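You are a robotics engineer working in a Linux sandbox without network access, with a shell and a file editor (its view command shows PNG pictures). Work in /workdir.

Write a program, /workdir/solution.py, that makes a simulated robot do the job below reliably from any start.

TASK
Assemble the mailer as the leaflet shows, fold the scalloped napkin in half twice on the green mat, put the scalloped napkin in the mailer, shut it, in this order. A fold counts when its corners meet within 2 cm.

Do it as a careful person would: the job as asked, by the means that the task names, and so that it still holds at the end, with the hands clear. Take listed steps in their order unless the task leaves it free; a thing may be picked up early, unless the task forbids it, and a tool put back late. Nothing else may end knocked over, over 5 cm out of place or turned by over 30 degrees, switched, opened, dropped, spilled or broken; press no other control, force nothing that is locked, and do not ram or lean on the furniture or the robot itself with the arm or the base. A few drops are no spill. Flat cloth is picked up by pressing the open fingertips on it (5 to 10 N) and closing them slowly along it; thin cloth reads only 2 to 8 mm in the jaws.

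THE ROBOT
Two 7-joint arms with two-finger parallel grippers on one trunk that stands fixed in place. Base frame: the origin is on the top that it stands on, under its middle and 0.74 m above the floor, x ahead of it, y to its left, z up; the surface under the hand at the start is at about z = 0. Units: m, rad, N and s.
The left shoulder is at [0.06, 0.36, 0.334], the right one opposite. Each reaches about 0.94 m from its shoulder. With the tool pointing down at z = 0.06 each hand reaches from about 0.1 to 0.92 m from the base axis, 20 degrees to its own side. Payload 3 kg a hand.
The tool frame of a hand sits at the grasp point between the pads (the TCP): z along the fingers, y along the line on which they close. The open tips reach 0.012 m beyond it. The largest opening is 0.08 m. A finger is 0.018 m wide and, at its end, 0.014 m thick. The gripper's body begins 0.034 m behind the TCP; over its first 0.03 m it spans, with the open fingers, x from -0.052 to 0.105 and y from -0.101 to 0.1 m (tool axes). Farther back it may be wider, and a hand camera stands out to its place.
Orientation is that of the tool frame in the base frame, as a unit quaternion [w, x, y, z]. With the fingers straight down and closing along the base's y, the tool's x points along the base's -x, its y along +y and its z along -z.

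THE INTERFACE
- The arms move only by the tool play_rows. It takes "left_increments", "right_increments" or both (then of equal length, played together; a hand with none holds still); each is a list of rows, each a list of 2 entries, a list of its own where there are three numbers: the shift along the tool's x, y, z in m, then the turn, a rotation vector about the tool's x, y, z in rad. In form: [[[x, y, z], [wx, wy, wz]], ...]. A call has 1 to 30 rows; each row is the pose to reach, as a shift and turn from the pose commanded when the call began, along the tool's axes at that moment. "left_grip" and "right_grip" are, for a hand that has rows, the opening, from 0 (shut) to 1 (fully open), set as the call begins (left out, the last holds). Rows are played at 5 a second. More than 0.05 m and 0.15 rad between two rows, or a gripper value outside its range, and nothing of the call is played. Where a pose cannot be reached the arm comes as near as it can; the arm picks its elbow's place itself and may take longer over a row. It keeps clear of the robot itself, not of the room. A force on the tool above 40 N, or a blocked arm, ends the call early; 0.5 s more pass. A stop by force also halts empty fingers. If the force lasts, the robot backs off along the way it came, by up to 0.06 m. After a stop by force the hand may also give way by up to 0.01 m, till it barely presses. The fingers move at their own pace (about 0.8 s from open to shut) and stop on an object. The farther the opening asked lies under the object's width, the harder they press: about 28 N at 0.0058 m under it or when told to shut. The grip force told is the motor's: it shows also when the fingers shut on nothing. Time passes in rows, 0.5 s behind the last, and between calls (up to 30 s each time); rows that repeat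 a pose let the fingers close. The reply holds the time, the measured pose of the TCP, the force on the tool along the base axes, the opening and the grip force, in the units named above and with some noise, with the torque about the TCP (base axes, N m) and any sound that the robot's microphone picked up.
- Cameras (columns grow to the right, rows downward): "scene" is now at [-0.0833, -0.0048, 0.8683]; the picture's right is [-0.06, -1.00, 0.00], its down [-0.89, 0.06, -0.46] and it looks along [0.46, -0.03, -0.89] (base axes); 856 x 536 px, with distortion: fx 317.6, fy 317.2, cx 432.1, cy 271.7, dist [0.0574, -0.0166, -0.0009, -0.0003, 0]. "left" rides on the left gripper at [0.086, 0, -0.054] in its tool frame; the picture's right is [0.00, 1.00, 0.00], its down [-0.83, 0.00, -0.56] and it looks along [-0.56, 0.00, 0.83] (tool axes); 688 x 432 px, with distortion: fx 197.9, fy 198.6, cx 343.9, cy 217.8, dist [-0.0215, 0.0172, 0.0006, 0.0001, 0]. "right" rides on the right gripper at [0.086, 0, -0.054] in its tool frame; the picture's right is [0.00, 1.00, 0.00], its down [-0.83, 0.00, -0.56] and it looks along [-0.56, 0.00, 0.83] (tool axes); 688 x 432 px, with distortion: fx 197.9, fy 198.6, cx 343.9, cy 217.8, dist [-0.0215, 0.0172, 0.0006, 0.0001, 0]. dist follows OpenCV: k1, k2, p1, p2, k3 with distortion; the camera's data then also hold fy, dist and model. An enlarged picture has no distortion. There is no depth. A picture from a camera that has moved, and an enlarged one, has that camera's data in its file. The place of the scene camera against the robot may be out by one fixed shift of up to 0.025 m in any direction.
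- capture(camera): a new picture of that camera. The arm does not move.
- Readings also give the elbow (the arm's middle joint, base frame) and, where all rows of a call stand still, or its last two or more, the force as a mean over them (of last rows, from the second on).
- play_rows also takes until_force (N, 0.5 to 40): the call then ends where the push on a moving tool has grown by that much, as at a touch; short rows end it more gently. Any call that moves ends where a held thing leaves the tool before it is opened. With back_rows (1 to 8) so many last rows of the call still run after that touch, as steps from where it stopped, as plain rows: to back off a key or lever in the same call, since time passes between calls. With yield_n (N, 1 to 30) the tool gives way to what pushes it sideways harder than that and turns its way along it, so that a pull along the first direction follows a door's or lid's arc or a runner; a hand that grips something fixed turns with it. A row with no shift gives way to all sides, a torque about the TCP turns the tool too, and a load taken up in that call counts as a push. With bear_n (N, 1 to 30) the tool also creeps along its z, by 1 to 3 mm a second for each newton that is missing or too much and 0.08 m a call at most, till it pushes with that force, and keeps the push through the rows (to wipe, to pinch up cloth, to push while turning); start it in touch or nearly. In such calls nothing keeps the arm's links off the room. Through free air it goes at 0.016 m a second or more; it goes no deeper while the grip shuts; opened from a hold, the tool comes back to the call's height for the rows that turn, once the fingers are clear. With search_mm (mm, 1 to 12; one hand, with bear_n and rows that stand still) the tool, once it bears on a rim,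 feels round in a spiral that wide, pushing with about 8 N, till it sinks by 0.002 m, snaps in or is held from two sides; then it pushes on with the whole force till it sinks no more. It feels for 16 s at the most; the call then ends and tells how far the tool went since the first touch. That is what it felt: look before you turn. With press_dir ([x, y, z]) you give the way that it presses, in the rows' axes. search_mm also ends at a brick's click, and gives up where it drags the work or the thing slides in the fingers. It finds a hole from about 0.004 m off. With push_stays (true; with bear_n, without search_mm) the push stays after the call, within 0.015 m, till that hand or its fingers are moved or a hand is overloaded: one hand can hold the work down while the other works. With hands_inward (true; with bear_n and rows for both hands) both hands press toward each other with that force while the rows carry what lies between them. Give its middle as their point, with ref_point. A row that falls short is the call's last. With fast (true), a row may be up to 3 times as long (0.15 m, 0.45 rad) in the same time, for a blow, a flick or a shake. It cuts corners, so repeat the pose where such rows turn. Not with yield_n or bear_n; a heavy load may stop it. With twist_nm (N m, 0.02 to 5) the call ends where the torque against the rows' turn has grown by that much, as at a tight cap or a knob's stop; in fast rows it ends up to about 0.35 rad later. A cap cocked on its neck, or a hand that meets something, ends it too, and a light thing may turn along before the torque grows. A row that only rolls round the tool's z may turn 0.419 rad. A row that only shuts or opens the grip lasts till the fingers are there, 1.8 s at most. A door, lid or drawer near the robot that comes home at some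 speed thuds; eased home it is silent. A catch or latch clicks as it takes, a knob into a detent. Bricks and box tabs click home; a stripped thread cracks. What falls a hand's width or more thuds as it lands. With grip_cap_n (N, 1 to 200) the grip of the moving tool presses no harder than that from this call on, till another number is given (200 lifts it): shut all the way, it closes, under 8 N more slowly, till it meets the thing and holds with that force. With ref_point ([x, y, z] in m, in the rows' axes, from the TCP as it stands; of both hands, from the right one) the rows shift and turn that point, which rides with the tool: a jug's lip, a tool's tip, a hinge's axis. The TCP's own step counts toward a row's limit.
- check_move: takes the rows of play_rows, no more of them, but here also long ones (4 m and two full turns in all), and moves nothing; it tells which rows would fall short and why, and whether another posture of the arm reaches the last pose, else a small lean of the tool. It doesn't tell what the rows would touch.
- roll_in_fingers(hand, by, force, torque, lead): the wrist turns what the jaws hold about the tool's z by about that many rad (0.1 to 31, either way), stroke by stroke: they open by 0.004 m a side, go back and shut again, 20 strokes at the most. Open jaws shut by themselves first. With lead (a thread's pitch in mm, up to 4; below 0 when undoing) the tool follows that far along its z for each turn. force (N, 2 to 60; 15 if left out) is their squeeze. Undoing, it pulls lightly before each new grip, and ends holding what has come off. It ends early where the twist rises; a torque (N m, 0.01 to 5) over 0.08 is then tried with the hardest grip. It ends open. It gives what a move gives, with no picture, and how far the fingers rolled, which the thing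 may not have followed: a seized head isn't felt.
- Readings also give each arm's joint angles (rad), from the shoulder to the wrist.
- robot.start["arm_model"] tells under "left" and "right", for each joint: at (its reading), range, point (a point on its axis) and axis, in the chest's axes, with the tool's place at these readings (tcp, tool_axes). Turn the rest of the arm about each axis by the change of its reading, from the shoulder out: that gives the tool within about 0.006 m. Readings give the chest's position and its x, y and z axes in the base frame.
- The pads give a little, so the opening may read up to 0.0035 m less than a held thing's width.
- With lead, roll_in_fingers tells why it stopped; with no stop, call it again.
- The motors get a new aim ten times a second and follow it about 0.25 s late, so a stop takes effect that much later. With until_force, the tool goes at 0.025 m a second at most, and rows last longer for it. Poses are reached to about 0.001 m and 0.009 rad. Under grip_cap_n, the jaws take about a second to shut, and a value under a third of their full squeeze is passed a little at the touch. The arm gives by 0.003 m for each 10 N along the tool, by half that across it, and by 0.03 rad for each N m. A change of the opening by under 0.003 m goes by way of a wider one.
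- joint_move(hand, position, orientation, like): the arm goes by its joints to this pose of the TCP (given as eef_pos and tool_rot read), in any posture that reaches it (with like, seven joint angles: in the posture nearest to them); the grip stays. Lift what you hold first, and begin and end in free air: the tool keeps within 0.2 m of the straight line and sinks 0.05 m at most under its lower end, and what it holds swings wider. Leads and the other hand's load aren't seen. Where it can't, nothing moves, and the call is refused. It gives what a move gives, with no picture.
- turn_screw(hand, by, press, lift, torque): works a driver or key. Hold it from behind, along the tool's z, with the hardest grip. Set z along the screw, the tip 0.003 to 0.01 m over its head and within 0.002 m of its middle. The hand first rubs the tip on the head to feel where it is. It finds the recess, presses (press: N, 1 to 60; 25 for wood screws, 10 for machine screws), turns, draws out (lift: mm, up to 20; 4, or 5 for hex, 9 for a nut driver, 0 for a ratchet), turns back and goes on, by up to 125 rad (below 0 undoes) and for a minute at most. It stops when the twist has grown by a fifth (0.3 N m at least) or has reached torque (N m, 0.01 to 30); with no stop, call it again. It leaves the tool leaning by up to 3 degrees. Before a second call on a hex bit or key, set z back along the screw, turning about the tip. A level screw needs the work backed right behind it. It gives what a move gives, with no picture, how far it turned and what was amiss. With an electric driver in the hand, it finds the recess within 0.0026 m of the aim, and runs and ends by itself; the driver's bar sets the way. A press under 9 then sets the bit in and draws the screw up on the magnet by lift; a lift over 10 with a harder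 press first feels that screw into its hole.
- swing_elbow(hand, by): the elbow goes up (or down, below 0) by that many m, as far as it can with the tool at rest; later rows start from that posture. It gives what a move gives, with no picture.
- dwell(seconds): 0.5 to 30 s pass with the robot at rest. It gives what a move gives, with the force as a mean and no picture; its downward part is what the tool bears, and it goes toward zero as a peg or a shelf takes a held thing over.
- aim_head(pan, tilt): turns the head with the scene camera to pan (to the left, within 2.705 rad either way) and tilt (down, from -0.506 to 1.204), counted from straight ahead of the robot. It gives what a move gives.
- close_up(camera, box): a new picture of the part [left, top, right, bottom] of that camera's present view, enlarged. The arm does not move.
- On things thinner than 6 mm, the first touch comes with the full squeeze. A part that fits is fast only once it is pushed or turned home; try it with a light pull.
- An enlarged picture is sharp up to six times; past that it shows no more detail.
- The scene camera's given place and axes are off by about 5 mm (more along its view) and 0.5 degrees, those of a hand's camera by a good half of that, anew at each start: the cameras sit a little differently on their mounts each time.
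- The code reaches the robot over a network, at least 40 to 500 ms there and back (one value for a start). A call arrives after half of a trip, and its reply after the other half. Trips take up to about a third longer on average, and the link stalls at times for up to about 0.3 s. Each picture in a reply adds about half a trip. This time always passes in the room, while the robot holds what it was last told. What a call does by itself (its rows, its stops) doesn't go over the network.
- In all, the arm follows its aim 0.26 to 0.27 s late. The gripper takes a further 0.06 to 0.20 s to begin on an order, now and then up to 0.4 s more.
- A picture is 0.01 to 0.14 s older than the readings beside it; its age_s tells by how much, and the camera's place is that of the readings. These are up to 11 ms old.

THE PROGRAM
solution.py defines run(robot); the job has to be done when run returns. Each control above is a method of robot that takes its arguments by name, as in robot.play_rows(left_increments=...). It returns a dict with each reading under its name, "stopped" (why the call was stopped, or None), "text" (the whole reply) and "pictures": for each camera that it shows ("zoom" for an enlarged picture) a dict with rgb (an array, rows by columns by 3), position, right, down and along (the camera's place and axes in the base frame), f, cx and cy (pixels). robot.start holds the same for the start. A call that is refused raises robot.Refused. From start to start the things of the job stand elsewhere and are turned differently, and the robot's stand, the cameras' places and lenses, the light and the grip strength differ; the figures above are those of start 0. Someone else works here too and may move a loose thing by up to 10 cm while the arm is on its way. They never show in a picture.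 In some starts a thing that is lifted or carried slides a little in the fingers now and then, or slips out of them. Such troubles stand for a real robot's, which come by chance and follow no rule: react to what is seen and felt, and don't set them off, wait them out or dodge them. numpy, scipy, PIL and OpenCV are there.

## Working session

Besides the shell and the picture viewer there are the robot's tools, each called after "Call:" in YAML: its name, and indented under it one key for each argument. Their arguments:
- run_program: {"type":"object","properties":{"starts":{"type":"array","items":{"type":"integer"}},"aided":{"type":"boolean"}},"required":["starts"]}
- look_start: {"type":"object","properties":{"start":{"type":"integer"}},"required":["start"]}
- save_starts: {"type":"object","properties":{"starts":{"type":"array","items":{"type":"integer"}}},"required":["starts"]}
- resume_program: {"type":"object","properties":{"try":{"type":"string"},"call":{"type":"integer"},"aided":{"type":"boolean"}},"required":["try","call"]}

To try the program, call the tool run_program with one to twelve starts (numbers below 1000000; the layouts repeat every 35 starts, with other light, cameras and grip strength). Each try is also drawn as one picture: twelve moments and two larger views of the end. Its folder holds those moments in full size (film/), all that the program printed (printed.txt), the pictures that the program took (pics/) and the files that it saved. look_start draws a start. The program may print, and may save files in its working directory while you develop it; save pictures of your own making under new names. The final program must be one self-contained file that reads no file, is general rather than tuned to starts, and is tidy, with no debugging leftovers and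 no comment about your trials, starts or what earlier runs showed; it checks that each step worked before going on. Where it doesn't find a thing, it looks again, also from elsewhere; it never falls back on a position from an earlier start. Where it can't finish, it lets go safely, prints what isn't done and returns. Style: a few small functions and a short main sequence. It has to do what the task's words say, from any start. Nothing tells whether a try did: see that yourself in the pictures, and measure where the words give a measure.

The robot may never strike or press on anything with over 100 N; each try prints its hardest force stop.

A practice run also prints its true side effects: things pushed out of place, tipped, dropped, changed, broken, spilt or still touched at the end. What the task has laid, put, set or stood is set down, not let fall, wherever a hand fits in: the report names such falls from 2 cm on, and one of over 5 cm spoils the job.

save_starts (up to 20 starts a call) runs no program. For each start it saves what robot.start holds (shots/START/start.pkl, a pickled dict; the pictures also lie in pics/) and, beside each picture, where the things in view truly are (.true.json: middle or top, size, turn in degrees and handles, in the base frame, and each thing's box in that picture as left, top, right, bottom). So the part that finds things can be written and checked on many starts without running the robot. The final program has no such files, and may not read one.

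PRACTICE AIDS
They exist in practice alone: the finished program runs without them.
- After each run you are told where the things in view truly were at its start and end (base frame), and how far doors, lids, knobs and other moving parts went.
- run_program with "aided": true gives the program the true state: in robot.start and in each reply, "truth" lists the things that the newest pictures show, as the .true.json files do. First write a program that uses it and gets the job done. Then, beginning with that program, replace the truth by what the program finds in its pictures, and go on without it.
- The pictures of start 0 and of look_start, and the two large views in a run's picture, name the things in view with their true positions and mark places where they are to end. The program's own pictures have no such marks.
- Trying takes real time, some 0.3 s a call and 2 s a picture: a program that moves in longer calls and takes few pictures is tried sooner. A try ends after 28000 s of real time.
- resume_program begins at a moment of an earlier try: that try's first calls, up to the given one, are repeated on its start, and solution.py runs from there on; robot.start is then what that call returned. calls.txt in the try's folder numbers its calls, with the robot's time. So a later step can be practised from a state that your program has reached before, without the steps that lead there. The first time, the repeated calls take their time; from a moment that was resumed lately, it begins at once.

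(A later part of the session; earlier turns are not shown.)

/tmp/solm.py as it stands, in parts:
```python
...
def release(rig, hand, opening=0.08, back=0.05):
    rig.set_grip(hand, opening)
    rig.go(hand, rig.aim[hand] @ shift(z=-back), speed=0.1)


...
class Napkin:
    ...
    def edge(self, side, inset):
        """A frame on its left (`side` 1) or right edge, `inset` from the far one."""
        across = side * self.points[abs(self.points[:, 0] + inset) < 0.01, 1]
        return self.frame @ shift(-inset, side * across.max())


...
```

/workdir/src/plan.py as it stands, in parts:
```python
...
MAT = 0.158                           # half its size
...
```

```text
truly, parts that move: mailer front wall turns from 90 (shut) to 0 (open) degrees: 0 at the start, 0 to 0 on the way, 0 at the end; mailer left front ear turns from 90 (shut) to 0 (open) degrees: -0 at the start, -0 to -0 on the way, -0 at the end; mailer right front ear turns from 90 (shut) to 0 (open) degrees: -0 at the start, -0 to -0 on the way, -0 at the end; mailer left outer wall turns from 90 (shut) to 0 (open) degrees: 0 at the start, 0 to 0 on the way, 0 at the end; mailer right outer wall turns from 90 (shut) to 0 (open) degrees: 0 at the start, 0 to 0 on the way, 0 at the end; mailer left wall top turns from 90 (shut) to 0 (open) degrees: 0 at the start, 0 to 0 on the way, 0 at the end; mailer right wall top turns from 90 (shut) to 0 (open) degrees: 0 at the start, 0 to 0 on the way, 0 at the end; mailer left inner wall turns from 90 (shut) to 0 (open) degrees: 0 at the start, 0 to 0 on the way, 0 at the end
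v 2
#5 size[248,247] spread[3,3] yaw2  rw1.6 lw1.5 #44 size[121,251] spread[2,2] yaw2  0[[-7,247,4],[-1,3,4],[1,-3,5],[-2,242,4]]250
r!w2.7 G[[-34,220,10],[0,-1,4],[1,-6,5],[-26,226,18]]234 L[[-19,58,28],[0,-1,4],[1,-6,5],[-17,60,37]]76 R[[-3,-19,23],[1,-25,4],[1,-32,5],[8,-29,12]]23
E[[7,31,9],[5,27,4],[6,20,5],[12,24,9]]12
#83 size[129,132] spread[12,6] yaw5  #85 size[129,133] spread[12,7] yaw5  T0 0[[2,8,9],[0,4,4],[0,-4,5],[6,0,9]]12
rw3.7 R[[-24,74,9],[-40,74,4],[-22,66,4],[-18,70,5]]23
#116 size[125,121] spread[9,3] yaw12  T1 0[[7,4,9],[-9,4,4],[9,-4,4],[13,0,5]]23
rw3.8 R[[11,18,8],[-15,46,4],[10,22,4],[14,18,7]]40
stops #61 gather:11

start 5: the program ran to its end; ended at 216 s after 139 calls; force stops 0; side effects: none; picture: runs/071_start5/film.png
truly, at the start (base frame, m): mailer middle [0.286, -0.244, 0.002], turned -179.0 degrees; scalloped napkin middle [0.366, 0.129, 0.003], its own corners [[0.238, 0.25, 0.004], [0.243, 0.006, 0.004], [0.49, 0.01, 0.004], [0.484, 0.255, 0.004]], 100% lying open; green mat top [0.37, 0.13, 0.003], turned -90.0 degrees; mailer inside top [0.286, -0.248, 0.003], turned -179.0 degrees; mailer leaflet middle [0.64, 0.131, 0.133], turned -88.0 degrees; mailer left back ear middle [0.422, -0.35, 0.002], turned to 0.0 degrees (shut 90.0, open 0.0); mailer left lid wing middle [0.396, -0.466, 0.002], turned to 0.0 degrees (shut 90.0, open 0.0); mailer left inner wall middle [0.463, -0.24, 0.002], turned to 0.0 degrees (shut 90.0, open 0.0); mailer left wall top middle [0.436, -0.24, 0.002], turned to 0.0 degrees (shut 90.0, open 0.0); mailer left outer wall middle [0.409, -0.241, 0.002], turned to 0.0 degrees (shut 90.0, open 0.0); mailer back wall middle [0.289, -0.355, 0.002], turned to -0.0 degrees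 (shut 90.0, open 0.0); round seal middle [0.437, 0.425, 0.05], turned -90.0 degrees; mailer lid middle [0.291, -0.463, 0.002], turned to 0.0 degrees (shut 90.0, open 0.0); seal block middle [0.465, 0.425, 0.025], turned -90.0 degrees; mailer left front ear middle [0.417, -0.132, 0.002], turned to -0.0 degrees (shut 90.0, open 0.0); mailer tuck flap middle [0.293, -0.569, 0.002], turned to 0.0 degrees (shut 90.0, open 0.0)
truly, at the end (base frame, m): scalloped napkin middle [0.392, 0.148, 0.012], its own corners [[0.454, 0.102, 0.015], [0.443, 0.14, 0.004], [0.451, 0.118, 0.004], [0.449, 0.092, 0.017]], 21% lying open; green mat top [0.37, 0.13, 0.003], turned -90.0 degrees; mailer leaflet middle [0.64, 0.131, 0.133], turned -88.0 degrees; round seal middle [0.437, 0.425, 0.05], turned -90.0 degrees; seal block middle [0.465, 0.425, 0.025], turned -90.0 degrees; teal hemmed napkin middle [0.295, 0.435, 0.002], its own corners [[0.229, 0.493, 0.001], [0.228, 0.488, 0.002], [0.233, 0.488, 0.003], [0.234, 0.491, 0.003]], 27% lying open; mailer left front ear middle [0.417, -0.132, 0.002], turned to -0.0 degrees (shut 90.0, open 0.0); purple hemmed napkin middle [0.455, 0.58, 0.002], its own corners [[0.391, 0.641, 0.001], [0.39, 0.635, 0.002], [0.395, 0.636, 0.003], [0.396, 0.638, 0.003]], 27% lying open; mailer left outer wall middle [0.409, -0.241, 0.002], turned to 0.0 degrees (shut 90.0, open 0.0); mailer left wall top middle [0.436, -0.24, 0.002], turned to 0.0 degrees (shut 90.0, open 0.0); mailer left inner wall middle [0.463, -0.24, 0.002], turned to 0.0 degrees (shut 90.0, open 0.0)
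truly, parts that move: mailer left back ear turns from 90 (shut) to 0 (open) degrees: 0 at the start, 0 to 0 on the way, 0 at the end; mailer left lid wing turns from 90 (shut) to 0 (open) degrees: 0 at the start, 0 to 0 on the way, 0 at the end; mailer left inner wall turns from 90 (shut) to 0 (open) degrees: 0 at the start, 0 to 0 on the way, 0 at the end; mailer left wall top turns from 90 (shut) to 0 (open) degrees: 0 at the start, 0 to 0 on the way, 0 at the end; mailer left outer wall turns from 90 (shut) to 0 (open) degrees: 0 at the start, 0 to 0 on the way, 0 at the end; mailer back wall turns from 90 (shut) to 0 (open) degrees: -0 at the start, -0 to -0 on the way, -0 at the end; mailer lid turns from 90 (shut) to 0 (open) degrees: 0 at the start, 0 to 0 on the way, 0 at the end; mailer left front ear turns from 90 (shut) to 0 (open) degrees: -0 at the start, -0 to -0 on the way, -0 at the end
v 3
#3 size[254,253] spread[3,2] yaw2  rw1.6 lw1.7 #41 size[121,257] spread[2,5] yaw1  0[[0,243,4],[-2,0,4],[2,0,5],[-6,244,5]]244
rw2.6 G[[-26,225,8],[-2,1,4],[2,2,5],[-20,223,17]]225 L[[-10,60,25],[-2,1,4],[2,2,5],[-10,55,29]]63 R[[-2,-19,20],[0,-21,4],[2,-25,5],[-6,-28,16]]17
E[[6,36,9],[8,33,4],[12,30,5],[2,25,11]]13
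#78 size[127,143] spread[11,9] yaw-2  #80 size[126,143] spread[11,10] yaw-2  T1 0[[-3,4,9],[-2,2,4],[2,-2,5],[-8,-6,11]]13
rw3.0 R[[-21,46,11],[-33,62,4],[-23,40,4],[-25,36,18]]31
#110 size[124,122] spread[12,2] yaw6  T0 0[[7,-6,11],[-5,12,4],[5,-12,4],[3,-16,18]]31
rw6.7 R[[10,8,15],[-1,46,4],[7,24,4],[5,-2,17]]50
stops

start 8: the program ran to its end; ended at 238 s after 153 calls; force stops 0; side effects: none; picture: runs/071_start8/film.png
truly, at the start (base frame, m): mailer middle [0.394, -0.209, 0.002], turned 87.0 degrees; scalloped napkin middle [0.366, 0.229, 0.003], its own corners [[0.237, 0.351, 0.004], [0.243, 0.106, 0.004], [0.49, 0.111, 0.004], [0.484, 0.355, 0.004]], 100% lying open; green mat top [0.37, 0.23, 0.003], turned -90.0 degrees; mailer inside top [0.39, -0.209, 0.003], turned 87.0 degrees; mailer leaflet middle [0.631, 0.242, 0.133], turned -88.0 degrees; mailer front wall middle [0.505, -0.215, 0.002], turned to 0.0 degrees (shut 90.0, open 0.0); mailer left front ear middle [0.497, -0.349, 0.002], turned to -0.0 degrees (shut 90.0, open 0.0); mailer left outer wall middle [0.388, -0.331, 0.002], turned to 0.0 degrees (shut 90.0, open 0.0); mailer right front ear middle [0.511, -0.081, 0.002], turned to -0.0 degrees (shut 90.0, open 0.0); mailer left wall top middle [0.387, -0.359, 0.002], turned to 0.0 degrees (shut 90.0, open 0.0); mailer left inner wall middle [0.385, -0.386, 0.002], turned to 0.0 degrees (shut 90.0, open 0.0); mailer right outer wall middle [0.401, -0.087, 0.002], turned to 0.0 degrees (shut 90.0, open 0.0); mailer right wall top middle [0.402, -0.059, 0.002], turned to 0.0 degrees (shut 90.0, open 0.0); mailer back wall middle [0.284, -0.203, 0.002], turned to -0.0 degrees (shut 90.0, open 0.0); mailer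 right inner wall middle [0.404, -0.033, 0.002], turned to 0.0 degrees (shut 90.0, open 0.0); round seal middle [0.437, 0.525, 0.05], turned -90.0 degrees
truly, at the end (base frame, m): mailer middle [0.394, -0.209, 0.002], turned 87.0 degrees; scalloped napkin middle [0.391, 0.262, 0.01], its own corners [[0.463, 0.237, 0.008], [0.455, 0.206, 0.004], [0.459, 0.207, 0.006], [0.456, 0.228, 0.008]], 24% lying open; green mat top [0.37, 0.23, 0.003], turned -90.0 degrees; mailer inside top [0.39, -0.209, 0.003], turned 87.0 degrees; mailer leaflet middle [0.631, 0.242, 0.133], turned -88.0 degrees; round seal middle [0.437, 0.525, 0.05], turned -90.0 degrees; seal block middle [0.465, 0.525, 0.025], turned -90.0 degrees; teal hemmed napkin middle [0.294, 0.536, 0.002], its own corners [[0.229, 0.593, 0.001], [0.228, 0.588, 0.002], [0.233, 0.589, 0.003], [0.234, 0.591, 0.003]], 27% lying open; mailer right inner wall middle [0.404, -0.033, 0.002], turned to 0.0 degrees (shut 90.0, open 0.0); mailer right wall top middle [0.402, -0.059, 0.002], turned to 0.0 degrees (shut 90.0, open 0.0); purple hemmed napkin middle [0.454, 0.681, 0.002], its own corners [[0.391, 0.741, 0.001], [0.39, 0.735, 0.002], [0.395, 0.736, 0.003], [0.395, 0.738, 0.003]], 27% lying open; mailer right back ear middle [0.292, -0.07, 0.002], turned to 0.0 degrees (shut 90.0, open 0.0); mailer right outer wall middle [0.401, -0.087, 0.002], turned to 0.0 degrees (shut 90.0, open 0.0); green hemmed napkin middle [0.289, 0.696, 0.002], its own corners [[0.231, 0.76, 0.001], [0.229, 0.754, 0.002], [0.234, 0.755, 0.003], [0.235, 0.757, 0.003]], 27% lying open; mailer right front ear middle [0.511, -0.081, 0.002], turned to -0.0 degrees (shut 90.0, open 0.0); mailer right lid wing middle [0.175, -0.093, 0.002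], turned to 0.0 degrees (shut 90.0, open 0.0)
truly, parts that move: mailer front wall turns from 90 (shut) to 0 (open) degrees: 0 at the start, 0 to 0 on the way, 0 at the end; mailer left front ear turns from 90 (shut) to 0 (open) degrees: -0 at the start, -0 to -0 on the way, -0 at the end; mailer left outer wall turns from 90 (shut) to 0 (open) degrees: 0 at the start, 0 to 0 on the way, 0 at the end; mailer right front ear turns from 90 (shut) to 0 (open) degrees: -0 at the start, -0 to -0 on the way, -0 at the end; mailer left wall top turns from 90 (shut) to 0 (open) degrees: 0 at the start, 0 to 0 on the way, 0 at the end; mailer left inner wall turns from 90 (shut) to 0 (open) degrees: 0 at the start, 0 to 0 on the way, 0 at the end; mailer right outer wall turns from 90 (shut) to 0 (open) degrees: 0 at the start, 0 to 0 on the way, 0 at the end; mailer right wall top turns from 90 (shut) to 0 (open) degrees: 0 at the start, 0 to 0 on the way, 0 at the end
v 4
#3 size[245,243] spread[2,2] yaw2  rw1.8 lw1.5 #43 size[117,245] spread[1,4] yaw-2  0[[6,246,4],[1,2,4],[-1,-2,5],[3,244,5]]247
lw2.9 G[[-18,228,5],[1,-4,4],[-2,-6,5],[-16,226,10]]234 L[[-7,70,24],[1,-4,4],[-2,-6,5],[-8,68,27]]78 R[[-2,4,21],[1,-10,4],[-3,-18,5],[-3,-2,13]]27
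E[[9,122,8],[13,104,4],[12,98,6],[6,114,6]]24
#90 size[120,138] spread[21,1] yaw9  #95 size[120,138] spread[19,-1] yaw10  T0 0[[-4,21,8],[0,3,4],[0,-3,6],[-6,13,6]]24
rw7.9 R[[-12,8,8],[-28,-26,4],[-20,-21,5],[-18,1,7]]37
#125 size[127,133] spread[1,2] yaw1  T1 0[[12,32,8],[-4,-2,4],[4,2,5],[6,24,7]]37
rw3.6 R[[16,54,8],[8,24,4],[12,24,6],[8,46,8]]32
stops

start 22: the program ran to its end; ended at 260 s after 156 calls; force stops 0; side effects: none; picture: runs/071_start22/film.png
truly, at the start (base frame, m): mailer middle [0.241, -0.179, 0.002], turned -144.0 degrees; scalloped napkin middle [0.366, 0.279, 0.003], its own corners [[0.237, 0.401, 0.004], [0.243, 0.156, 0.004], [0.49, 0.161, 0.004], [0.484, 0.405, 0.004]], 100% lying open; green mat top [0.37, 0.28, 0.003], turned -90.0 degrees; mailer inside top [0.244, -0.182, 0.003], turned -144.0 degrees; mailer leaflet middle [0.637, 0.284, 0.133], turned -89.0 degrees; mailer left back ear middle [0.414, -0.188, 0.002], turned to 0.0 degrees (shut 90.0, open 0.0); mailer left lid wing middle [0.458, -0.299, 0.002], turned to 0.0 degrees (shut 90.0, open 0.0); mailer left inner wall middle [0.384, -0.075, 0.002], turned to 0.0 degrees (shut 90.0, open 0.0); round seal middle [0.437, 0.575, 0.05], turned -90.0 degrees; mailer left wall top middle [0.362, -0.091, 0.002], turned to 0.0 degrees (shut 90.0, open 0.0); seal block middle [0.465, 0.575, 0.025], turned -90.0 degrees; mailer left outer wall middle [0.34, -0.107, 0.002], turned to 0.0 degrees (shut 90.0, open 0.0); mailer lid middle [0.371, -0.356, 0.002], turned to 0.0 degrees (shut 90.0, open 0.0); mailer back wall middle [0.306, -0.268, 0.002], turned to -0.0 degrees (shut 90.0, open 0.0); mailer tuck flap middle [0.433, -0.441, 0.002],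 turned to 0.0 degrees (shut 90.0, open 0.0); mailer left front ear middle [0.285, -0.012, 0.002], turned to -0.0 degrees (shut 90.0, open 0.0)
truly, at the end (base frame, m): mailer middle [0.241, -0.179, 0.002], turned -144.0 degrees; scalloped napkin middle [0.378, 0.323, 0.014], its own corners [[0.454, 0.283, 0.006], [0.405, 0.352, 0.004], [0.44, 0.299, 0.004], [0.447, 0.294, 0.004]], 21% lying open; green mat top [0.37, 0.28, 0.003], turned -90.0 degrees; mailer leaflet middle [0.637, 0.284, 0.133], turned -89.0 degrees; round seal middle [0.437, 0.575, 0.05], turned -90.0 degrees; seal block middle [0.465, 0.575, 0.025], turned -90.0 degrees; teal hemmed napkin middle [0.294, 0.586, 0.002], its own corners [[0.229, 0.643, 0.001], [0.228, 0.638, 0.002], [0.233, 0.639, 0.003], [0.234, 0.641, 0.003]], 27% lying open; mailer left front ear middle [0.285, -0.012, 0.002], turned to -0.0 degrees (shut 90.0, open 0.0); purple hemmed napkin middle [0.454, 0.731, 0.002], its own corners [[0.391, 0.791, 0.001], [0.39, 0.785, 0.002], [0.395, 0.786, 0.003], [0.395, 0.788, 0.003]], 27% lying open; green hemmed napkin middle [0.289, 0.746, 0.002], its own corners [[0.231, 0.81, 0.001], [0.229, 0.804, 0.002], [0.234, 0.805, 0.003], [0.235, 0.807, 0.003]], 27% lying open; mailer left inner wall middle [0.384, -0.075, 0.002], turned to 0.0 degrees (shut 90.0, open 0.0); mailer left wall top middle [0.362, -0.091, 0.002], turned to 0.0 degrees (shut 90.0, open 0.0); mailer left outer wall middle [0.34, -0.107, 0.002], turned to 0.0 degrees (shut 90.0, open 0.0)
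truly, parts that move: mailer left back ear turns from 90 (shut) to 0 (open) degrees: 0 at the start, 0 to 0 on the way, 0 at the end; mailer left lid wing turns from 90 (shut) to 0 (open) degrees: 0 at the start, 0 to 0 on the way, 0 at the end; mailer left inner wall turns from 90 (shut) to 0 (open) degrees: 0 at the start, 0 to 0 on the way, 0 at the end; mailer left wall top turns from 90 (shut) to 0 (open) degrees: 0 at the start, 0 to 0 on the way, 0 at the end; mailer left outer wall turns from 90 (shut) to 0 (open) degrees: 0 at the start, 0 to 0 on the way, 0 at the end; mailer lid turns from 90 (shut) to 0 (open) degrees: 0 at the start, 0 to 0 on the way, 0 at the end; mailer back wall turns from 90 (shut) to 0 (open) degrees: -0 at the start, -0 to -0 on the way, -0 at the end; mailer tuck flap turns from 90 (shut) to 0 (open) degrees: 0 at the start, 0 to 0 on the way, 0 at the end
v 5
#3 size[247,245] spread[2,1] yaw2  rw1.6 lw1.5 #44 size[117,251] spread[2,5] yaw2  0[[-8,248,4],[0,4,4],[0,-4,5],[-3,240,4]]251
lw2.5 G[[-33,222,10],[1,0,4],[-1,-8,6],[-27,226,21]]235 L[[-24,62,26],[1,0,4],[-1,-6,6],[-18,60,39]]77 R[[-3,-8,25],[1,-8,4],[-2,-16,5],[4,-16,12]]22
E[[7,102,8],[4,94,4],[4,88,5],[8,96,7]]15
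#91 size[127,133] spread[6,5] yaw10  #96 size[127,133] spread[6,5] yaw10  T1 0[[3,10,8],[0,4,4],[0,-4,5],[4,4,7]]15
rw3.8 R[[-11,22,6],[-29,46,4],[-18,14,4],[-16,22,5]]34
#127 size[130,124] spread[2,3] yaw7  T0 0[[12,-8,6],[-6,16,4],[6,-16,4],[8,-8,5]]34
r!w4.7 R[[6,5,6],[-42,74,4],[-8,21,4],[0,16,4]]85
stops #144 gather:11

start 10: the program ran to its end; ended at 221 s after 133 calls; force stops 0; side effects: none; picture: runs/071_start10/film.png
truly, at the start (base frame, m): mailer middle [0.39, -0.248, 0.002], turned 137.0 degrees; scalloped napkin middle [0.366, 0.179, 0.003], its own corners [[0.237, 0.301, 0.004], [0.243, 0.056, 0.004], [0.49, 0.061, 0.004], [0.484, 0.305, 0.004]], 100% lying open; green mat top [0.37, 0.18, 0.003], turned -90.0 degrees; mailer inside top [0.388, -0.251, 0.003], turned 137.0 degrees; mailer leaflet middle [0.634, 0.227, 0.133], turned -87.0 degrees; mailer left outer wall middle [0.479, -0.332, 0.002], turned to 0.0 degrees (shut 90.0, open 0.0); mailer left wall top middle [0.499, -0.351, 0.002], turned to 0.0 degrees (shut 90.0, open 0.0); mailer left inner wall middle [0.519, -0.37, 0.002], turned to 0.0 degrees (shut 90.0, open 0.0); mailer left front ear middle [0.563, -0.261, 0.002], turned to -0.0 degrees (shut 90.0, open 0.0); mailer front wall middle [0.466, -0.168, 0.002], turned to 0.0 degrees (shut 90.0, open 0.0); mailer left back ear middle [0.412, -0.42, 0.002], turned to 0.0 degrees (shut 90.0, open 0.0); mailer back wall middle [0.314, -0.329, 0.002], turned to -0.0 degrees (shut 90.0, open 0.0); mailer right outer wall middle [0.301, -0.164, 0.002], turned to 0.0 degrees (shut 90.0, open 0.0); seal block middle [0.465, 0.475, 0.025], turned -90.0 degrees; round seal middle [0.437, 0.475, 0.05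], turned -90.0 degrees; mailer right front ear middle [0.368, -0.077, 0.002], turned to -0.0 degrees (shut 90.0, open 0.0)
truly, at the end (base frame, m): scalloped napkin middle [0.387, 0.215, 0.013], its own corners [[0.446, 0.165, 0.016], [0.448, 0.216, 0.004], [0.455, 0.186, 0.004], [0.453, 0.179, 0.005]], 20% lying open; green mat top [0.37, 0.18, 0.003], turned -90.0 degrees; mailer leaflet middle [0.634, 0.227, 0.133], turned -87.0 degrees; round seal middle [0.437, 0.475, 0.05], turned -90.0 degrees; seal block middle [0.465, 0.475, 0.025], turned -90.0 degrees; teal hemmed napkin middle [0.294, 0.486, 0.002], its own corners [[0.229, 0.543, 0.001], [0.228, 0.538, 0.002], [0.233, 0.539, 0.003], [0.234, 0.541, 0.003]], 27% lying open; mailer right front ear middle [0.368, -0.077, 0.002], turned to -0.0 degrees (shut 90.0, open 0.0); purple hemmed napkin middle [0.454, 0.631, 0.002], its own corners [[0.391, 0.691, 0.001], [0.39, 0.685, 0.002], [0.395, 0.686, 0.003], [0.395, 0.688, 0.003]], 27% lying open; mailer front wall middle [0.466, -0.168, 0.002], turned to 0.0 degrees (shut 90.0, open 0.0)
truly, parts that move: mailer left outer wall turns from 90 (shut) to 0 (open) degrees: 0 at the start, 0 to 0 on the way, 0 at the end; mailer left wall top turns from 90 (shut) to 0 (open) degrees: 0 at the start, 0 to 0 on the way, 0 at the end; mailer left inner wall turns from 90 (shut) to 0 (open) degrees: 0 at the start, 0 to 0 on the way, 0 at the end; mailer left front ear turns from 90 (shut) to 0 (open) degrees: -0 at the start, -0 to -0 on the way, -0 at the end; mailer front wall turns from 90 (shut) to 0 (open) degrees: 0 at the start, 0 to 0 on the way, 0 at the end; mailer left back ear turns from 90 (shut) to 0 (open) degrees: 0 at the start, 0 to 0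 on the way, 0 at the end; mailer back wall turns from 90 (shut) to 0 (open) degrees: -0 at the start, -0 to -0 on the way, -0 at the end; mailer right outer wall turns from 90 (shut) to 0 (open) degrees: 0 at the start, 0 to 0 on the way, 0 at the end
v 0
#6 size[249,247] spread[2,1] yaw2  rw1.6 lw1.7 #43 size[114,254] spread[1,5] yaw-1  0[[1,249,4],[2,4,4],[-2,-4,5],[4,240,5]]253
rw2.4 G[[-28,223,4],[2,1,4],[-2,-6,5],[-17,227,9]]234 L[[-15,61,24],[2,1,4],[-1,-7,5],[-7,57,31]]72 R[[-11,-20,18],[2,-23,4],[-2,-33,5],[-4,-24,14]]20
E[[-14,-40,17],[2,-25,4],[-2,-36,5],[-6,-33,7]]25
#73 size[127,126] spread[8,6] yaw-8  #75 size[126,130] spread[2,6] yaw-11  T0 0[[-14,-10,17],[2,6,4],[-2,-6,5],[-6,-2,7]]25
rw3.1 R[[-22,130,15],[-19,176,4],[-14,150,4],[-15,150,5]]47
#105 size[129,116] spread[2,-2] yaw2  T1 0[[-6,-33,15],[-2,13,4],[2,-13,4],[2,-13,5]]47
rw3.4 R[[0,-21,16],[2,30,4],[8,0,4],[6,-7,5]]52
stops

start 27: the program ran to its end; ended at 227 s after 136 calls; force stops 0; side effects: none; picture: runs/071_start27/film.png
truly, at the start (base frame, m): mailer middle [0.336, -0.11, 0.002], turned 179.0 degrees; scalloped napkin middle [0.366, 0.229, 0.003], its own corners [[0.238, 0.35, 0.004], [0.243, 0.106, 0.004], [0.49, 0.11, 0.004], [0.484, 0.355, 0.004]], 100% lying open; green mat top [0.37, 0.23, 0.003], turned -90.0 degrees; mailer inside top [0.336, -0.114, 0.003], turned 179.0 degrees; mailer left inner wall middle [0.513, -0.113, 0.002], turned to 0.0 degrees (shut 90.0, open 0.0); mailer leaflet middle [0.64, 0.265, 0.133], turned -89.0 degrees; mailer left wall top middle [0.486, -0.113, 0.002], turned to 0.0 degrees (shut 90.0, open 0.0); mailer left back ear middle [0.468, -0.222, 0.002], turned to 0.0 degrees (shut 90.0, open 0.0); mailer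 left outer wall middle [0.458, -0.112, 0.002], turned to 0.0 degrees (shut 90.0, open 0.0); round seal middle [0.437, 0.525, 0.05], turned -90.0 degrees; seal block middle [0.465, 0.525, 0.025], turned -90.0 degrees; mailer left front ear middle [0.472, -0.003, 0.002], turned to -0.0 degrees (shut 90.0, open 0.0); mailer left lid wing middle [0.436, -0.337, 0.002], turned to 0.0 degrees (shut 90.0, open 0.0); mailer back wall middle [0.334, -0.221, 0.002], turned to -0.0 degrees (shut 90.0, open 0.0); mailer lid middle [0.332, -0.33, 0.002], turned to 0.0 degrees (shut 90.0, open 0.0); mailer front wall middle [0.338, 0.0, 0.002], turned to 0.0 degrees (shut 90.0, open 0.0)
truly, at the end (base frame, m): mailer middle [0.336, -0.11, 0.002], turned 179.0 degrees; scalloped napkin middle [0.382, 0.274, 0.01], its own corners [[0.457, 0.244, 0.008], [0.447, 0.247, 0.004], [0.451, 0.234, 0.004], [0.456, 0.231, 0.007]], 23% lying open; green mat top [0.37, 0.23, 0.003], turned -90.0 degrees; mailer inside top [0.336, -0.114, 0.003], turned 179.0 degrees; mailer leaflet middle [0.64, 0.265, 0.133], turned -89.0 degrees; round seal middle [0.437, 0.525, 0.05], turned -90.0 degrees; seal block middle [0.465, 0.525, 0.025], turned -90.0 degrees; mailer front wall middle [0.338, 0.0, 0.002], turned to 0.0 degrees (shut 90.0, open 0.0); teal hemmed napkin middle [0.295, 0.535, 0.002], its own corners [[0.229, 0.593, 0.001], [0.228, 0.588, 0.002], [0.233, 0.588, 0.003], [0.234, 0.591, 0.003]], 27% lying open; mailer left front ear middle [0.472, -0.003, 0.002], turned to -0.0 degrees (shut 90.0, open 0.0); mailer right front ear middle [0.204, 0.001, 0.002], turned to -0.0 degrees (shut 90.0, open 0.0); purple hemmed napkin middle [0.455, 0.68, 0.002], its own corners [[0.391,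 0.741, 0.001], [0.39, 0.735, 0.002], [0.395, 0.736, 0.003], [0.396, 0.738, 0.003]], 27% lying open; green hemmed napkin middle [0.29, 0.696, 0.002], its own corners [[0.231, 0.76, 0.001], [0.229, 0.754, 0.002], [0.234, 0.755, 0.003], [0.235, 0.757, 0.003]], 27% lying open; mailer left outer wall middle [0.458, -0.112, 0.002], turned to 0.0 degrees (shut 90.0, open 0.0); mailer left wall top middle [0.486, -0.113, 0.002], turned to 0.0 degrees (shut 90.0, open 0.0); mailer left inner wall middle [0.513, -0.113, 0.002], turned to 0.0 degrees (shut 90.0, open 0.0)
truly, parts that move: mailer left inner wall turns from 90 (shut) to 0 (open) degrees: 0 at the start, 0 to 0 on the way, 0 at the end; mailer left wall top turns from 90 (shut) to 0 (open) degrees: 0 at the start, 0 to 0 on the way, 0 at the end; mailer left back ear turns from 90 (shut) to 0 (open) degrees: 0 at the start, 0 to 0 on the way, 0 at the end; mailer left outer wall turns from 90 (shut) to 0 (open) degrees: 0 at the start, 0 to 0 on the way, 0 at the end; mailer left front ear turns from 90 (shut) to 0 (open) degrees: -0 at the start, -0 to -0 on the way, -0 at the end; mailer left lid wing turns from 90 (shut) to 0 (open) degrees: 0 at the start, 0 to 0 on the way, 0 at the end; mailer back wall turns from 90 (shut) to 0 (open) degrees: -0 at the start, -0 to -0 on the way, -0 at the end; mailer lid turns from 90 (shut) to 0 (open) degrees: 0 at the start, 0 to 0 on the way, 0 at the end
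v 1
#3 size[259,257] spread[3,3] yaw2  rw1.9 lw1.5 #40 size[128,258] spread[2,2] yaw0  0[[-2,244,4],[-2,0,4],[2,0,4],[0,244,4]]245
lw2.5 G[[-26,226,24],[0,2,4],[2,2,4],[-22,228,24]]228 L[[-16,50,40],[0,2,4],[4,2,4],[-14,52,42]]66 R[[-2,-16,12],[0,-12,4],[2,-16,5],[0,-22,13]]13
E[[-2,-16,8],[0,-12,4],[4,-16,5],[2,-22,8]]11
#72 size[138,148] spread[9,11] yaw-5  #77 size[133,144] spread[10,13] yaw-7  T1 0[[-3,-2,8],[-2,2,4],[2,-2,5],[0,-8,8]]11
rw6.5 R[[-19,116,8],[-25,116,4],[-20,114,5],[-20,104,7]]13
#107 size[132,120] spread[9,6] yaw5  T0 0[[4,0,8],[-2,2,4],[2,-2,5],[2,-10,7]]13
rw3.7 R[[10,34,8],[0,38,4],[4,24,4],[10,22,7]]19
stops

start 4: the program ran to its end; ended at 208 s after 141 calls; force stops 0; side effects: none; picture: runs/071_start4/film.png
truly, at the start (base frame, m): mailer middle [0.274, -0.28, 0.002], turned -156.0 degrees; scalloped napkin middle [0.316, 0.129, 0.003], its own corners [[0.187, 0.251, 0.004], [0.193, 0.006, 0.004], [0.44, 0.011, 0.004], [0.434, 0.255, 0.004]], 100% lying open; green mat top [0.32, 0.13, 0.003], turned -90.0 degrees; mailer inside top [0.275, -0.283, 0.003], turned -156.0 degrees; mailer leaflet middle [0.594, 0.118, 0.133], turned -89.0 degrees; mailer left lid wing middle [0.46, -0.443, 0.002], turned to 0.0 degrees (shut 90.0, open 0.0); mailer left back ear middle [0.44, -0.325, 0.002], turned to 0.0 degrees (shut 90.0, open 0.0); mailer left inner wall middle [0.435, -0.208, 0.002], turned to 0.0 degrees (shut 90.0, open 0.0); mailer left wall top middle [0.411, -0.219, 0.002], turned to 0.0 degrees (shut 90.0, open 0.0); mailer lid middle [0.362, -0.48, 0.002], turned to 0.0 degrees (shut 90.0, open 0.0); mailer left outer wall middle [0.386, -0.23, 0.002], turned to 0.0 degrees (shut 90.0, open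 0.0); mailer back wall middle [0.318, -0.381, 0.002], turned to -0.0 degrees (shut 90.0, open 0.0); mailer tuck flap middle [0.405, -0.577, 0.002], turned to 0.0 degrees (shut 90.0, open 0.0); mailer left front ear middle [0.352, -0.125, 0.002], turned to -0.0 degrees (shut 90.0, open 0.0); mailer right lid wing middle [0.269, -0.528, 0.002], turned to 0.0 degrees (shut 90.0, open 0.0)
truly, at the end (base frame, m): mailer middle [0.274, -0.28, 0.002], turned -156.0 degrees; scalloped napkin middle [0.34, 0.158, 0.01], its own corners [[0.411, 0.119, 0.007], [0.396, 0.115, 0.004], [0.41, 0.111, 0.004], [0.409, 0.108, 0.006]], 24% lying open; green mat top [0.32, 0.13, 0.003], turned -90.0 degrees; mailer leaflet middle [0.594, 0.118, 0.133], turned -89.0 degrees; round seal middle [0.387, 0.425, 0.05], turned -90.0 degrees; seal block middle [0.415, 0.425, 0.025], turned -90.0 degrees; teal hemmed napkin middle [0.244, 0.436, 0.002], its own corners [[0.179, 0.493, 0.001], [0.178, 0.488, 0.002], [0.183, 0.489, 0.003], [0.184, 0.491, 0.003]], 27% lying open; mailer left front ear middle [0.352, -0.125, 0.002], turned to -0.0 degrees (shut 90.0, open 0.0); purple hemmed napkin middle [0.404, 0.581, 0.002], its own corners [[0.341, 0.641, 0.001], [0.34, 0.635, 0.002], [0.345, 0.636, 0.003], [0.345, 0.638, 0.003]], 27% lying open; mailer left inner wall middle [0.435, -0.208, 0.002], turned to 0.0 degrees (shut 90.0, open 0.0); mailer left wall top middle [0.411, -0.219, 0.002], turned to 0.0 degrees (shut 90.0, open 0.0); mailer left outer wall middle [0.386, -0.23, 0.002], turned to 0.0 degrees (shut 90.0, open 0.0)
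truly, parts that move: mailer left lid wing turns from 90 (shut) to 0 (open) degrees: 0 at the start, 0 to 0 on the way, 0 at the end; mailer left back ear turns from 90 (shut) to 0 (open) degrees: 0 at the start, 0 to 0 on the way, 0 at the end; mailer left inner wall turns from 90 (shut) to 0 (open) degrees: 0 at the start, 0 to 0 on the way, 0 at the end; mailer left wall top turns from 90 (shut) to 0 (open) degrees: 0 at the start, 0 to 0 on the way, 0 at the end; mailer lid turns from 90 (shut) to 0 (open) degrees: 0 at the start, 0 to 0 on the way, 0 at the end; mailer left outer wall turns from 90 (shut) to 0 (open) degrees: 0 at the start, 0 to 0 on the way, 0 at the end; mailer back wall turns from 90 (shut) to 0 (open) degrees: -0 at the start, -0 to -0 on the way, -0 at the end; mailer tuck flap turns from 90 (shut) to 0 (open) degrees: 0 at the start, 0 to 0 on the way, 0 at the end
v 2
#5 size[244,243] spread[1,0] yaw2  rw1.8 lw1.7 #41 size[120,242] spread[0,0] yaw2  0[[-10,244,4],[-2,0,4],[2,0,4],[-7,244,4]]244
rw2.5 G[[-34,218,7],[-1,-1,4],[3,-2,4],[-28,225,16]]229 L[[-25,68,24],[-1,-1,4],[3,-3,4],[-13,67,38]]79 R[[4,-18,9],[1,-16,4],[4,-24,4],[6,-26,7]]12
E[[12,45,8],[7,43,4],[10,36,5],[13,35,7]]10
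#80 size[124,132] spread[8,12] yaw2  #82 size[124,132] spread[7,13] yaw2  T0 0[[4,6,8],[-2,4,4],[2,-4,5],[4,-4,7]]10
rw3.3 R[[-20,52,7],[-36,34,4],[-22,36,4],[-22,36,6]]24
#112 size[122,120] spread[10,5] yaw7  T1 0[[10,16,7],[-7,-1,4],[7,1,4],[8,1,6]]24
rw4.0 R[[12,33,7],[-3,29,4],[11,25,4],[10,22,6]]16
stops

start 6: the program ran to its end; ended at 206 s after 139 calls; force stops 0; side effects: none; picture: runs/071_start6/film.png
truly, at the start (base frame, m): mailer middle [0.263, -0.292, 0.002], turned 84.0 degrees; scalloped napkin middle [0.316, 0.079, 0.003], its own corners [[0.188, 0.2, 0.004], [0.193, -0.044, 0.004], [0.44, -0.04, 0.004], [0.434, 0.205, 0.004]], 100% lying open; green mat top [0.32, 0.08, 0.003], turned -90.0 degrees; mailer inside top [0.259, -0.292, 0.003], turned 84.0 degrees; mailer leaflet middle [0.599, 0.01, 0.133], turned -90.0 degrees; mailer front wall middle [0.373, -0.304, 0.002], turned to 0.0 degrees (shut 90.0, open 0.0); mailer left front ear middle [0.358, -0.437, 0.002], turned to -0.0 degrees (shut 90.0, open 0.0); mailer right front ear middle [0.386, -0.171, 0.002], turned to -0.0 degrees (shut 90.0, open 0.0); mailer left outer wall middle [0.25, -0.414, 0.002], turned to 0.0 degrees (shut 90.0, open 0.0); mailer right inner wall middle [0.281, -0.117, 0.002], turned to 0.0 degrees (shut 90.0, open 0.0); mailer left wall top middle [0.247, -0.442, 0.002], turned to 0.0 degrees (shut 90.0, open 0.0); mailer right wall top middle [0.279, -0.143, 0.002], turned to 0.0 degrees (shut 90.0, open 0.0); mailer left inner wall middle [0.245, -0.468, 0.002], turned to 0.0 degrees (shut 90.0, open 0.0); mailer right outer wall middle [0.276, -0.171, 0.002], turned to 0.0 degrees (shut 90.0, open 0.0); mailer back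 wall middle [0.153, -0.281, 0.002], turned to -0.0 degrees (shut 90.0, open 0.0)
truly, at the end (base frame, m): mailer middle [0.263, -0.292, 0.002], turned 84.0 degrees; scalloped napkin middle [0.336, 0.104, 0.016], its own corners [[0.412, 0.07, 0.007], [0.38, 0.064, 0.004], [0.4, 0.072, 0.004], [0.408, 0.068, 0.005]], 21% lying open; green mat top [0.32, 0.08, 0.003], turned -90.0 degrees; mailer right inner wall middle [0.281, -0.117, 0.002], turned to 0.0 degrees (shut 90.0, open 0.0); round seal middle [0.387, 0.375, 0.05], turned -90.0 degrees; mailer leaflet middle [0.599, 0.01, 0.133], turned -90.0 degrees; seal block middle [0.415, 0.375, 0.025], turned -90.0 degrees; mailer right wall top middle [0.279, -0.143, 0.002], turned to 0.0 degrees (shut 90.0, open 0.0); teal hemmed napkin middle [0.245, 0.385, 0.002], its own corners [[0.179, 0.443, 0.001], [0.178, 0.438, 0.002], [0.183, 0.438, 0.003], [0.184, 0.441, 0.003]], 27% lying open; mailer right front ear middle [0.386, -0.171, 0.002], turned to -0.0 degrees (shut 90.0, open 0.0); mailer right outer wall middle [0.276, -0.171, 0.002], turned to 0.0 degrees (shut 90.0, open 0.0); purple hemmed napkin middle [0.405, 0.53, 0.002], its own corners [[0.341, 0.591, 0.001], [0.34, 0.585, 0.002], [0.345, 0.586, 0.003], [0.346, 0.588, 0.003]], 27% lying open; mailer front wall middle [0.373, -0.304, 0.002], turned to 0.0 degrees (shut 90.0, open 0.0)
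truly, parts that move: mailer front wall turns from 90 (shut) to 0 (open) degrees: 0 at the start, 0 to 0 on the way, 0 at the end; mailer left front ear turns from 90 (shut) to 0 (open) degrees: -0 at the start, -0 to -0 on the way, -0 at the end; mailer right front ear turns from 90 (shut) to 0 (open) degrees: -0 at the start, -0 to -0 on the way, -0 at the end; mailer left outer wall turns from 90 (shut) to 0 (open) degrees: 0 at the start, 0 to 0 on the way, 0 at the end; mailer right inner wall turns from 90 (shut) to 0 (open) degrees: 0 at the start, 0 to 0 on the way, 0 at the end; mailer left wall top turns from 90 (shut) to 0 (open) degrees: 0 at the start, 0 to 0 on the way, 0 at the end; mailer right wall top turns from 90 (shut) to 0 (open) degrees: 0 at the start, 0 to 0 on the way, 0 at the end; mailer left inner wall turns from 90 (shut) to 0 (open) degrees: 0 at the start, 0 to 0 on the way, 0 at the end
v 3
#5 size[244,242] spread[3,2] yaw2  rw1.4 lw1.5 #44 size[123,241] spread[2,1] yaw3  0[[-11,244,4],[-1,0,4],[1,0,5],[-11,244,5]]244
rw2.4 G[[-31,225,9],[-1,-3,4],[1,-3,5],[-28,228,14]]233 L[[-11,68,29],[-1,-3,4],[1,-3,5],[-8,69,32]]78 R[[3,-16,14],[0,-19,4],[0,-25,5],[5,-20,13]]13
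E[[14,45,9],[8,35,4],[9,29,5],[13,36,10]]17
#81 size[130,124] spread[8,4] yaw7  #83 size[128,127] spread[7,7] yaw6  T1 0[[6,13,9],[0,3,4],[0,-3,5],[4,4,10]]17
rw3.1 R[[-20,60,10],[-28,59,4],[-26,53,5],[-24,54,10]]10
#112 size[129,116] spread[3,2] yaw14  T0 0[[6,4,10],[-2,3,4],[2,-3,5],[4,-2,10]]10
rw4.0 R[[10,20,7],[-22,14,4],[-2,22,4],[6,18,5]]33
stops

start 7: the program ran to its end; ended at 217 s after 151 calls; force stops 0; side effects: none; picture: runs/071_start7/film.png
truly, at the start (base frame, m): mailer middle [0.352, -0.278, 0.002], turned 118.0 degrees; scalloped napkin middle [0.316, 0.129, 0.003], its own corners [[0.187, 0.251, 0.004], [0.193, 0.006, 0.004], [0.44, 0.011, 0.004], [0.434, 0.255, 0.004]], 100% lying open; green mat top [0.32, 0.13, 0.003], turned -90.0 degrees; mailer inside top [0.348, -0.28, 0.003], turned 118.0 degrees; mailer leaflet middle [0.582, 0.169, 0.133], turned -87.0 degrees; mailer left front ear middle [0.511, -0.345, 0.002], turned to -0.0 degrees (shut 90.0, open 0.0); mailer left outer wall middle [0.41, -0.386, 0.002], turned to 0.0 degrees (shut 90.0, open 0.0); mailer left wall top middle [0.422, -0.41, 0.002], turned to 0.0 degrees (shut 90.0, open 0.0); mailer left inner wall middle [0.435, -0.434, 0.002], turned to 0.0 degrees (shut 90.0, open 0.0); mailer front wall middle [0.449, -0.226, 0.002], turned to 0.0 degrees (shut 90.0, open 0.0); mailer left back ear middle [0.318, -0.447, 0.002], turned to 0.0 degrees (shut 90.0, open 0.0); mailer back wall middle [0.254, -0.33, 0.002], turned to -0.0 degrees (shut 90.0, open 0.0); mailer right front ear middle [0.386, -0.108, 0.002], turned to -0.0 degrees (shut 90.0, open 0.0); mailer right outer wall middle [0.295, -0.17, 0.002], turned to 0.0 degrees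 (shut 90.0, open 0.0); round seal middle [0.387, 0.425, 0.05], turned -90.0 degrees; seal block middle [0.415, 0.425, 0.025], turned -90.0 degrees
truly, at the end (base frame, m): mailer middle [0.352, -0.278, 0.002], turned 118.0 degrees; scalloped napkin middle [0.338, 0.146, 0.017], its own corners [[0.402, 0.132, 0.004], [0.393, 0.123, 0.004], [0.389, 0.106, 0.005], [0.39, 0.116, 0.007]], 19% lying open; green mat top [0.32, 0.13, 0.003], turned -90.0 degrees; mailer leaflet middle [0.582, 0.169, 0.133], turned -87.0 degrees; round seal middle [0.387, 0.425, 0.05], turned -90.0 degrees; seal block middle [0.415, 0.425, 0.025], turned -90.0 degrees; mailer right front ear middle [0.386, -0.108, 0.002], turned to -0.0 degrees (shut 90.0, open 0.0); teal hemmed napkin middle [0.244, 0.436, 0.002], its own corners [[0.179, 0.493, 0.001], [0.178, 0.488, 0.002], [0.183, 0.489, 0.003], [0.184, 0.491, 0.003]], 27% lying open; mailer right inner wall middle [0.269, -0.122, 0.002], turned to 0.0 degrees (shut 90.0, open 0.0); mailer right wall top middle [0.282, -0.146, 0.002], turned to 0.0 degrees (shut 90.0, open 0.0); mailer right outer wall middle [0.295, -0.17, 0.002], turned to 0.0 degrees (shut 90.0, open 0.0); purple hemmed napkin middle [0.404, 0.581, 0.002], its own corners [[0.341, 0.641, 0.001], [0.34, 0.635, 0.002], [0.345, 0.636, 0.003], [0.345, 0.638, 0.003]], 27% lying open; mailer front wall middle [0.449, -0.226, 0.002], turned to 0.0 degrees (shut 90.0, open 0.0)
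truly, parts that move: mailer left front ear turns from 90 (shut) to 0 (open) degrees: -0 at the start, -0 to -0 on the way, -0 at the end; mailer left outer wall turns from 90 (shut) to 0 (open) degrees: 0 at the start, 0 to 0 on the way, 0 at the end; mailer left wall top turns from 90 (shut) to 0 (open) degrees: 0 at the start, 0 to 0 on the way, 0 at the end; mailer left inner wall turns from 90 (shut) to 0 (open) degrees: 0 at the start, 0 to 0 on the way, 0 at the end; mailer front wall turns from 90 (shut) to 0 (open) degrees: 0 at the start, 0 to 0 on the way, 0 at the end; mailer left back ear turns from 90 (shut) to 0 (open) degrees: 0 at the start, 0 to 0 on the way, 0 at the end; mailer back wall turns from 90 (shut) to 0 (open) degrees: -0 at the start, -0 to -0 on the way, -0 at the end; mailer right front ear turns from 90 (shut) to 0 (open) degrees: -0 at the start, -0 to -0 on the way, -0 at the end
v 4
#5 size[252,250] spread[3,4] yaw2  rw1.9 lw2.1 #43 size[113,251] spread[7,8] yaw3  0[[-8,246,4],[4,2,4],[-4,-2,5],[-14,242,5]]248
rw2.7 G[[-26,218,6],[4,-4,4],[-4,-10,5],[-26,216,14]]229 L[[0,52,22],[4,-4,4],[-6,-10,5],[-8,51,28]]65 R[[4,-2,28],[6,-22,4],[-4,-30,5],[0,-18,19]]37
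E[[14,105,9],[12,89,4],[6,81,5],[6,89,9]]26
#90 size[138,140] spread[20,-3] yaw13  #92 size[138,140] spread[19,-3] yaw13  T0 0[[6,20,9],[2,4,4],[-2,-4,5],[-2,4,9]]26
rw2.8 R[[-6,18,8],[-18,-2,4],[-26,-6,4],[-18,8,8]]31
#122 size[137,131] spread[15,-2] yaw3  T1 0[[16,22,8],[4,2,4],[-4,-2,4],[5,12,8]]31
rw3.0 R[[0,42,4],[-9,33,4],[-13,16,5],[-12,26,7]]29
stops

start 20: the program ran to its end; ended at 256 s after 176 calls; force stops 6, the hardest at 40 N; side effects: none; picture: runs/071_start20/film.png
truly, at the start (base frame, m): mailer middle [0.293, -0.359, 0.002], turned -87.0 degrees; scalloped napkin middle [0.316, 0.029, 0.003], its own corners [[0.188, 0.151, 0.004], [0.194, -0.094, 0.004], [0.44, -0.089, 0.004], [0.434, 0.155, 0.004]], 100% lying open; green mat top [0.32, 0.03, 0.003], turned -90.0 degrees; mailer inside top [0.297, -0.358, 0.003], turned -87.0 degrees; mailer leaflet middle [0.595, 0.052, 0.133], turned -90.0 degrees; mailer right back ear middle [0.409, -0.487, 0.002], turned to 0.0 degrees (shut 90.0, open 0.0); mailer right lid wing middle [0.523, -0.451, 0.002], turned to 0.0 degrees (shut 90.0, open 0.0); mailer back wall middle [0.403, -0.353, 0.002], turned to -0.0 degrees (shut 90.0, open 0.0); mailer right outer wall middle [0.299, -0.481, 0.002], turned to 0.0 degrees (shut 90.0, open 0.0); mailer right wall top middle [0.301, -0.508, 0.002], turned to 0.0 degrees (shut 90.0, open 0.0); mailer lid middle [0.512, -0.347, 0.002], turned to 0.0 degrees (shut 90.0, open 0.0); mailer right inner wall middle [0.302, -0.535, 0.002], turned to 0.0 degrees (shut 90.0, open 0.0); mailer left lid wing middle [0.512, -0.242, 0.002], turned to 0.0 degrees (shut 90.0, open 0.0); mailer left back ear middle [0.395, -0.219, 0.002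], turned to 0.0 degrees (shut 90.0, open 0.0); mailer tuck flap middle [0.617, -0.342, 0.002], turned to 0.0 degrees (shut 90.0, open 0.0); mailer left inner wall middle [0.284, -0.182, 0.002], turned to 0.0 degrees (shut 90.0, open 0.0)
truly, at the end (base frame, m): mailer middle [0.293, -0.359, 0.002], turned -87.0 degrees; scalloped napkin middle [0.345, 0.057, 0.012], its own corners [[0.408, 0.039, 0.019], [0.407, 0.046, 0.004], [0.407, -0.002, 0.004], [0.413, 0.023, 0.005]], 21% lying open; green mat top [0.32, 0.03, 0.003], turned -90.0 degrees; mailer leaflet middle [0.595, 0.052, 0.133], turned -90.0 degrees; round seal middle [0.387, 0.325, 0.05], turned -90.0 degrees; mailer left inner wall middle [0.284, -0.182, 0.002], turned to 0.0 degrees (shut 90.0, open 0.0); seal block middle [0.415, 0.325, 0.025], turned -90.0 degrees; mailer left wall top middle [0.285, -0.209, 0.002], turned to 0.0 degrees (shut 90.0, open 0.0); teal hemmed napkin middle [0.244, 0.336, 0.002], its own corners [[0.179, 0.393, 0.001], [0.178, 0.388, 0.002], [0.183, 0.389, 0.003], [0.184, 0.391, 0.003]], 27% lying open; mailer left back ear middle [0.395, -0.219, 0.002], turned to 0.0 degrees (shut 90.0, open 0.0); mailer left outer wall middle [0.287, -0.236, 0.002], turned to 0.0 degrees (shut 90.0, open 0.0); purple hemmed napkin middle [0.404, 0.481, 0.002], its own corners [[0.341, 0.541, 0.001], [0.34, 0.535, 0.002], [0.345, 0.536, 0.003], [0.346, 0.538, 0.003]], 27% lying open; mailer left lid wing middle [0.512, -0.242, 0.002], turned to 0.0 degrees (shut 90.0, open 0.0); mailer back wall middle [0.403, -0.353, 0.002], turned to -0.0 degrees (shut 90.0, open 0.0)
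truly, parts that move: mailer right back ear turns from 90 (shut) to 0 (open) degrees: 0 at the start, 0 to 0 on the way, 0 at the end; mailer right lid wing turns from 90 (shut) to 0 (open) degrees: 0 at the start, 0 to 0 on the way, 0 at the end; mailer back wall turns from 90 (shut) to 0 (open) degrees: -0 at the start, -0 to -0 on the way, -0 at the end; mailer right outer wall turns from 90 (shut) to 0 (open) degrees: 0 at the start, 0 to 0 on the way, 0 at the end; mailer right wall top turns from 90 (shut) to 0 (open) degrees: 0 at the start, 0 to 0 on the way, 0 at the end; mailer lid turns from 90 (shut) to 0 (open) degrees: 0 at the start, 0 to 0 on the way, 0 at the end; mailer right inner wall turns from 90 (shut) to 0 (open) degrees: 0 at the start, 0 to 0 on the way, 0 at the end; mailer left lid wing turns from 90 (shut) to 0 (open) degrees: 0 at the start, 0 to 0 on the way, 0 at the end
v 5
#5 size[244,242] spread[3,3] yaw2  r!!!w0.3 folding the napkin: a move was stopped: stopped in row 2 (left hand): the arm was blocked (arm near the other arm); the commanded pose is now the measured one
#32 size[241,241] spread[3,2] yaw1  rw1.9 l!!w1.7 #70 size[117,249] spread[2,1] yaw-1  0[[-2,247,4],[1,2,4],[-1,-2,5],[6,242,4]]249
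rw2.2 G[[-12,214,4],[1,0,4],[1,-4,5],[-12,223,9]]227 L[[-5,56,14],[1,0,4],[1,-4,5],[-3,61,28]]69 R[[-2,18,18],[1,-22,4],[0,-30,5],[-1,-14,30]]50
E[[7,108,9],[12,83,4],[14,76,5],[10,74,7]]34
#117 size[121,137] spread[28,11] yaw5  #119 size[121,138] spread[28,12] yaw5  T1 0[[-6,28,9],[-1,4,4],[1,-4,5],[-3,-6,7]]34
rw3.3 R[[-35,16,10],[-41,52,4],[-37,-10,4],[-36,-8,10]]62
#150 size[123,114] spread[22,6] yaw2  T0 0[[4,-4,10],[-2,31,4],[2,-31,4],[3,-29,10]]62
rw3.8 R[[17,31,19],[16,38,4],[16,-10,4],[22,15,5]]48
stops #17 touch:6 #19 gather:11 #21 gather:11 #23 gather:6 #24 gather:7 #25 gather:7 #55 touch:6 #56 gather:11
```

```bash
cd /workdir
python3 dev/nv.py 071 -1 4 0.1 0 2 5 22 10 27 4 6; cp /tmp/a.png /tmp/b.png; python3 - <<'E'
import glob,cv2,numpy as np
ims=[]
for s in (0,5,8,20):
    fs=sorted(glob.glob(f'/workdir/runs/071_start{s}/pics/*right.png')+glob.glob(f'/workdir/runs/071_start{s}/pics/*left.png'))
    import os
    fs=[f for f in fs if not os.path.basename(f).startswith('000')]
    print(s,[os.path.basename(f) for f in fs])
E
```

```text
0 ['007_right.png', '059_right.png', '082_right.png', '085_right.png', '088_right.png', '093_right.png', '097_right.png', '100_right.png', '129_right.png', '134_right.png', '165_right.png']
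5 ['003_right.png', '053_right.png', '075_right.png', '078_right.png', '081_right.png', '093_right.png', '098_right.png', '100_right.png', '131_right.png', '135_right.png', '167_right.png']
8 ['003_left.png', '055_left.png', '079_left.png', '082_left.png', '085_left.png', '108_left.png', '112_left.png', '119_right.png', '149_right.png', '153_right.png', '183_right.png']
20 ['006_right.png', '041_right.png', '088_right.png', '111_right.png', '113_right.png', '117_right.png', '138_right.png', '143_right.png', '145_right.png', '175_right.png', '180_right.png', '207_right.png']
```

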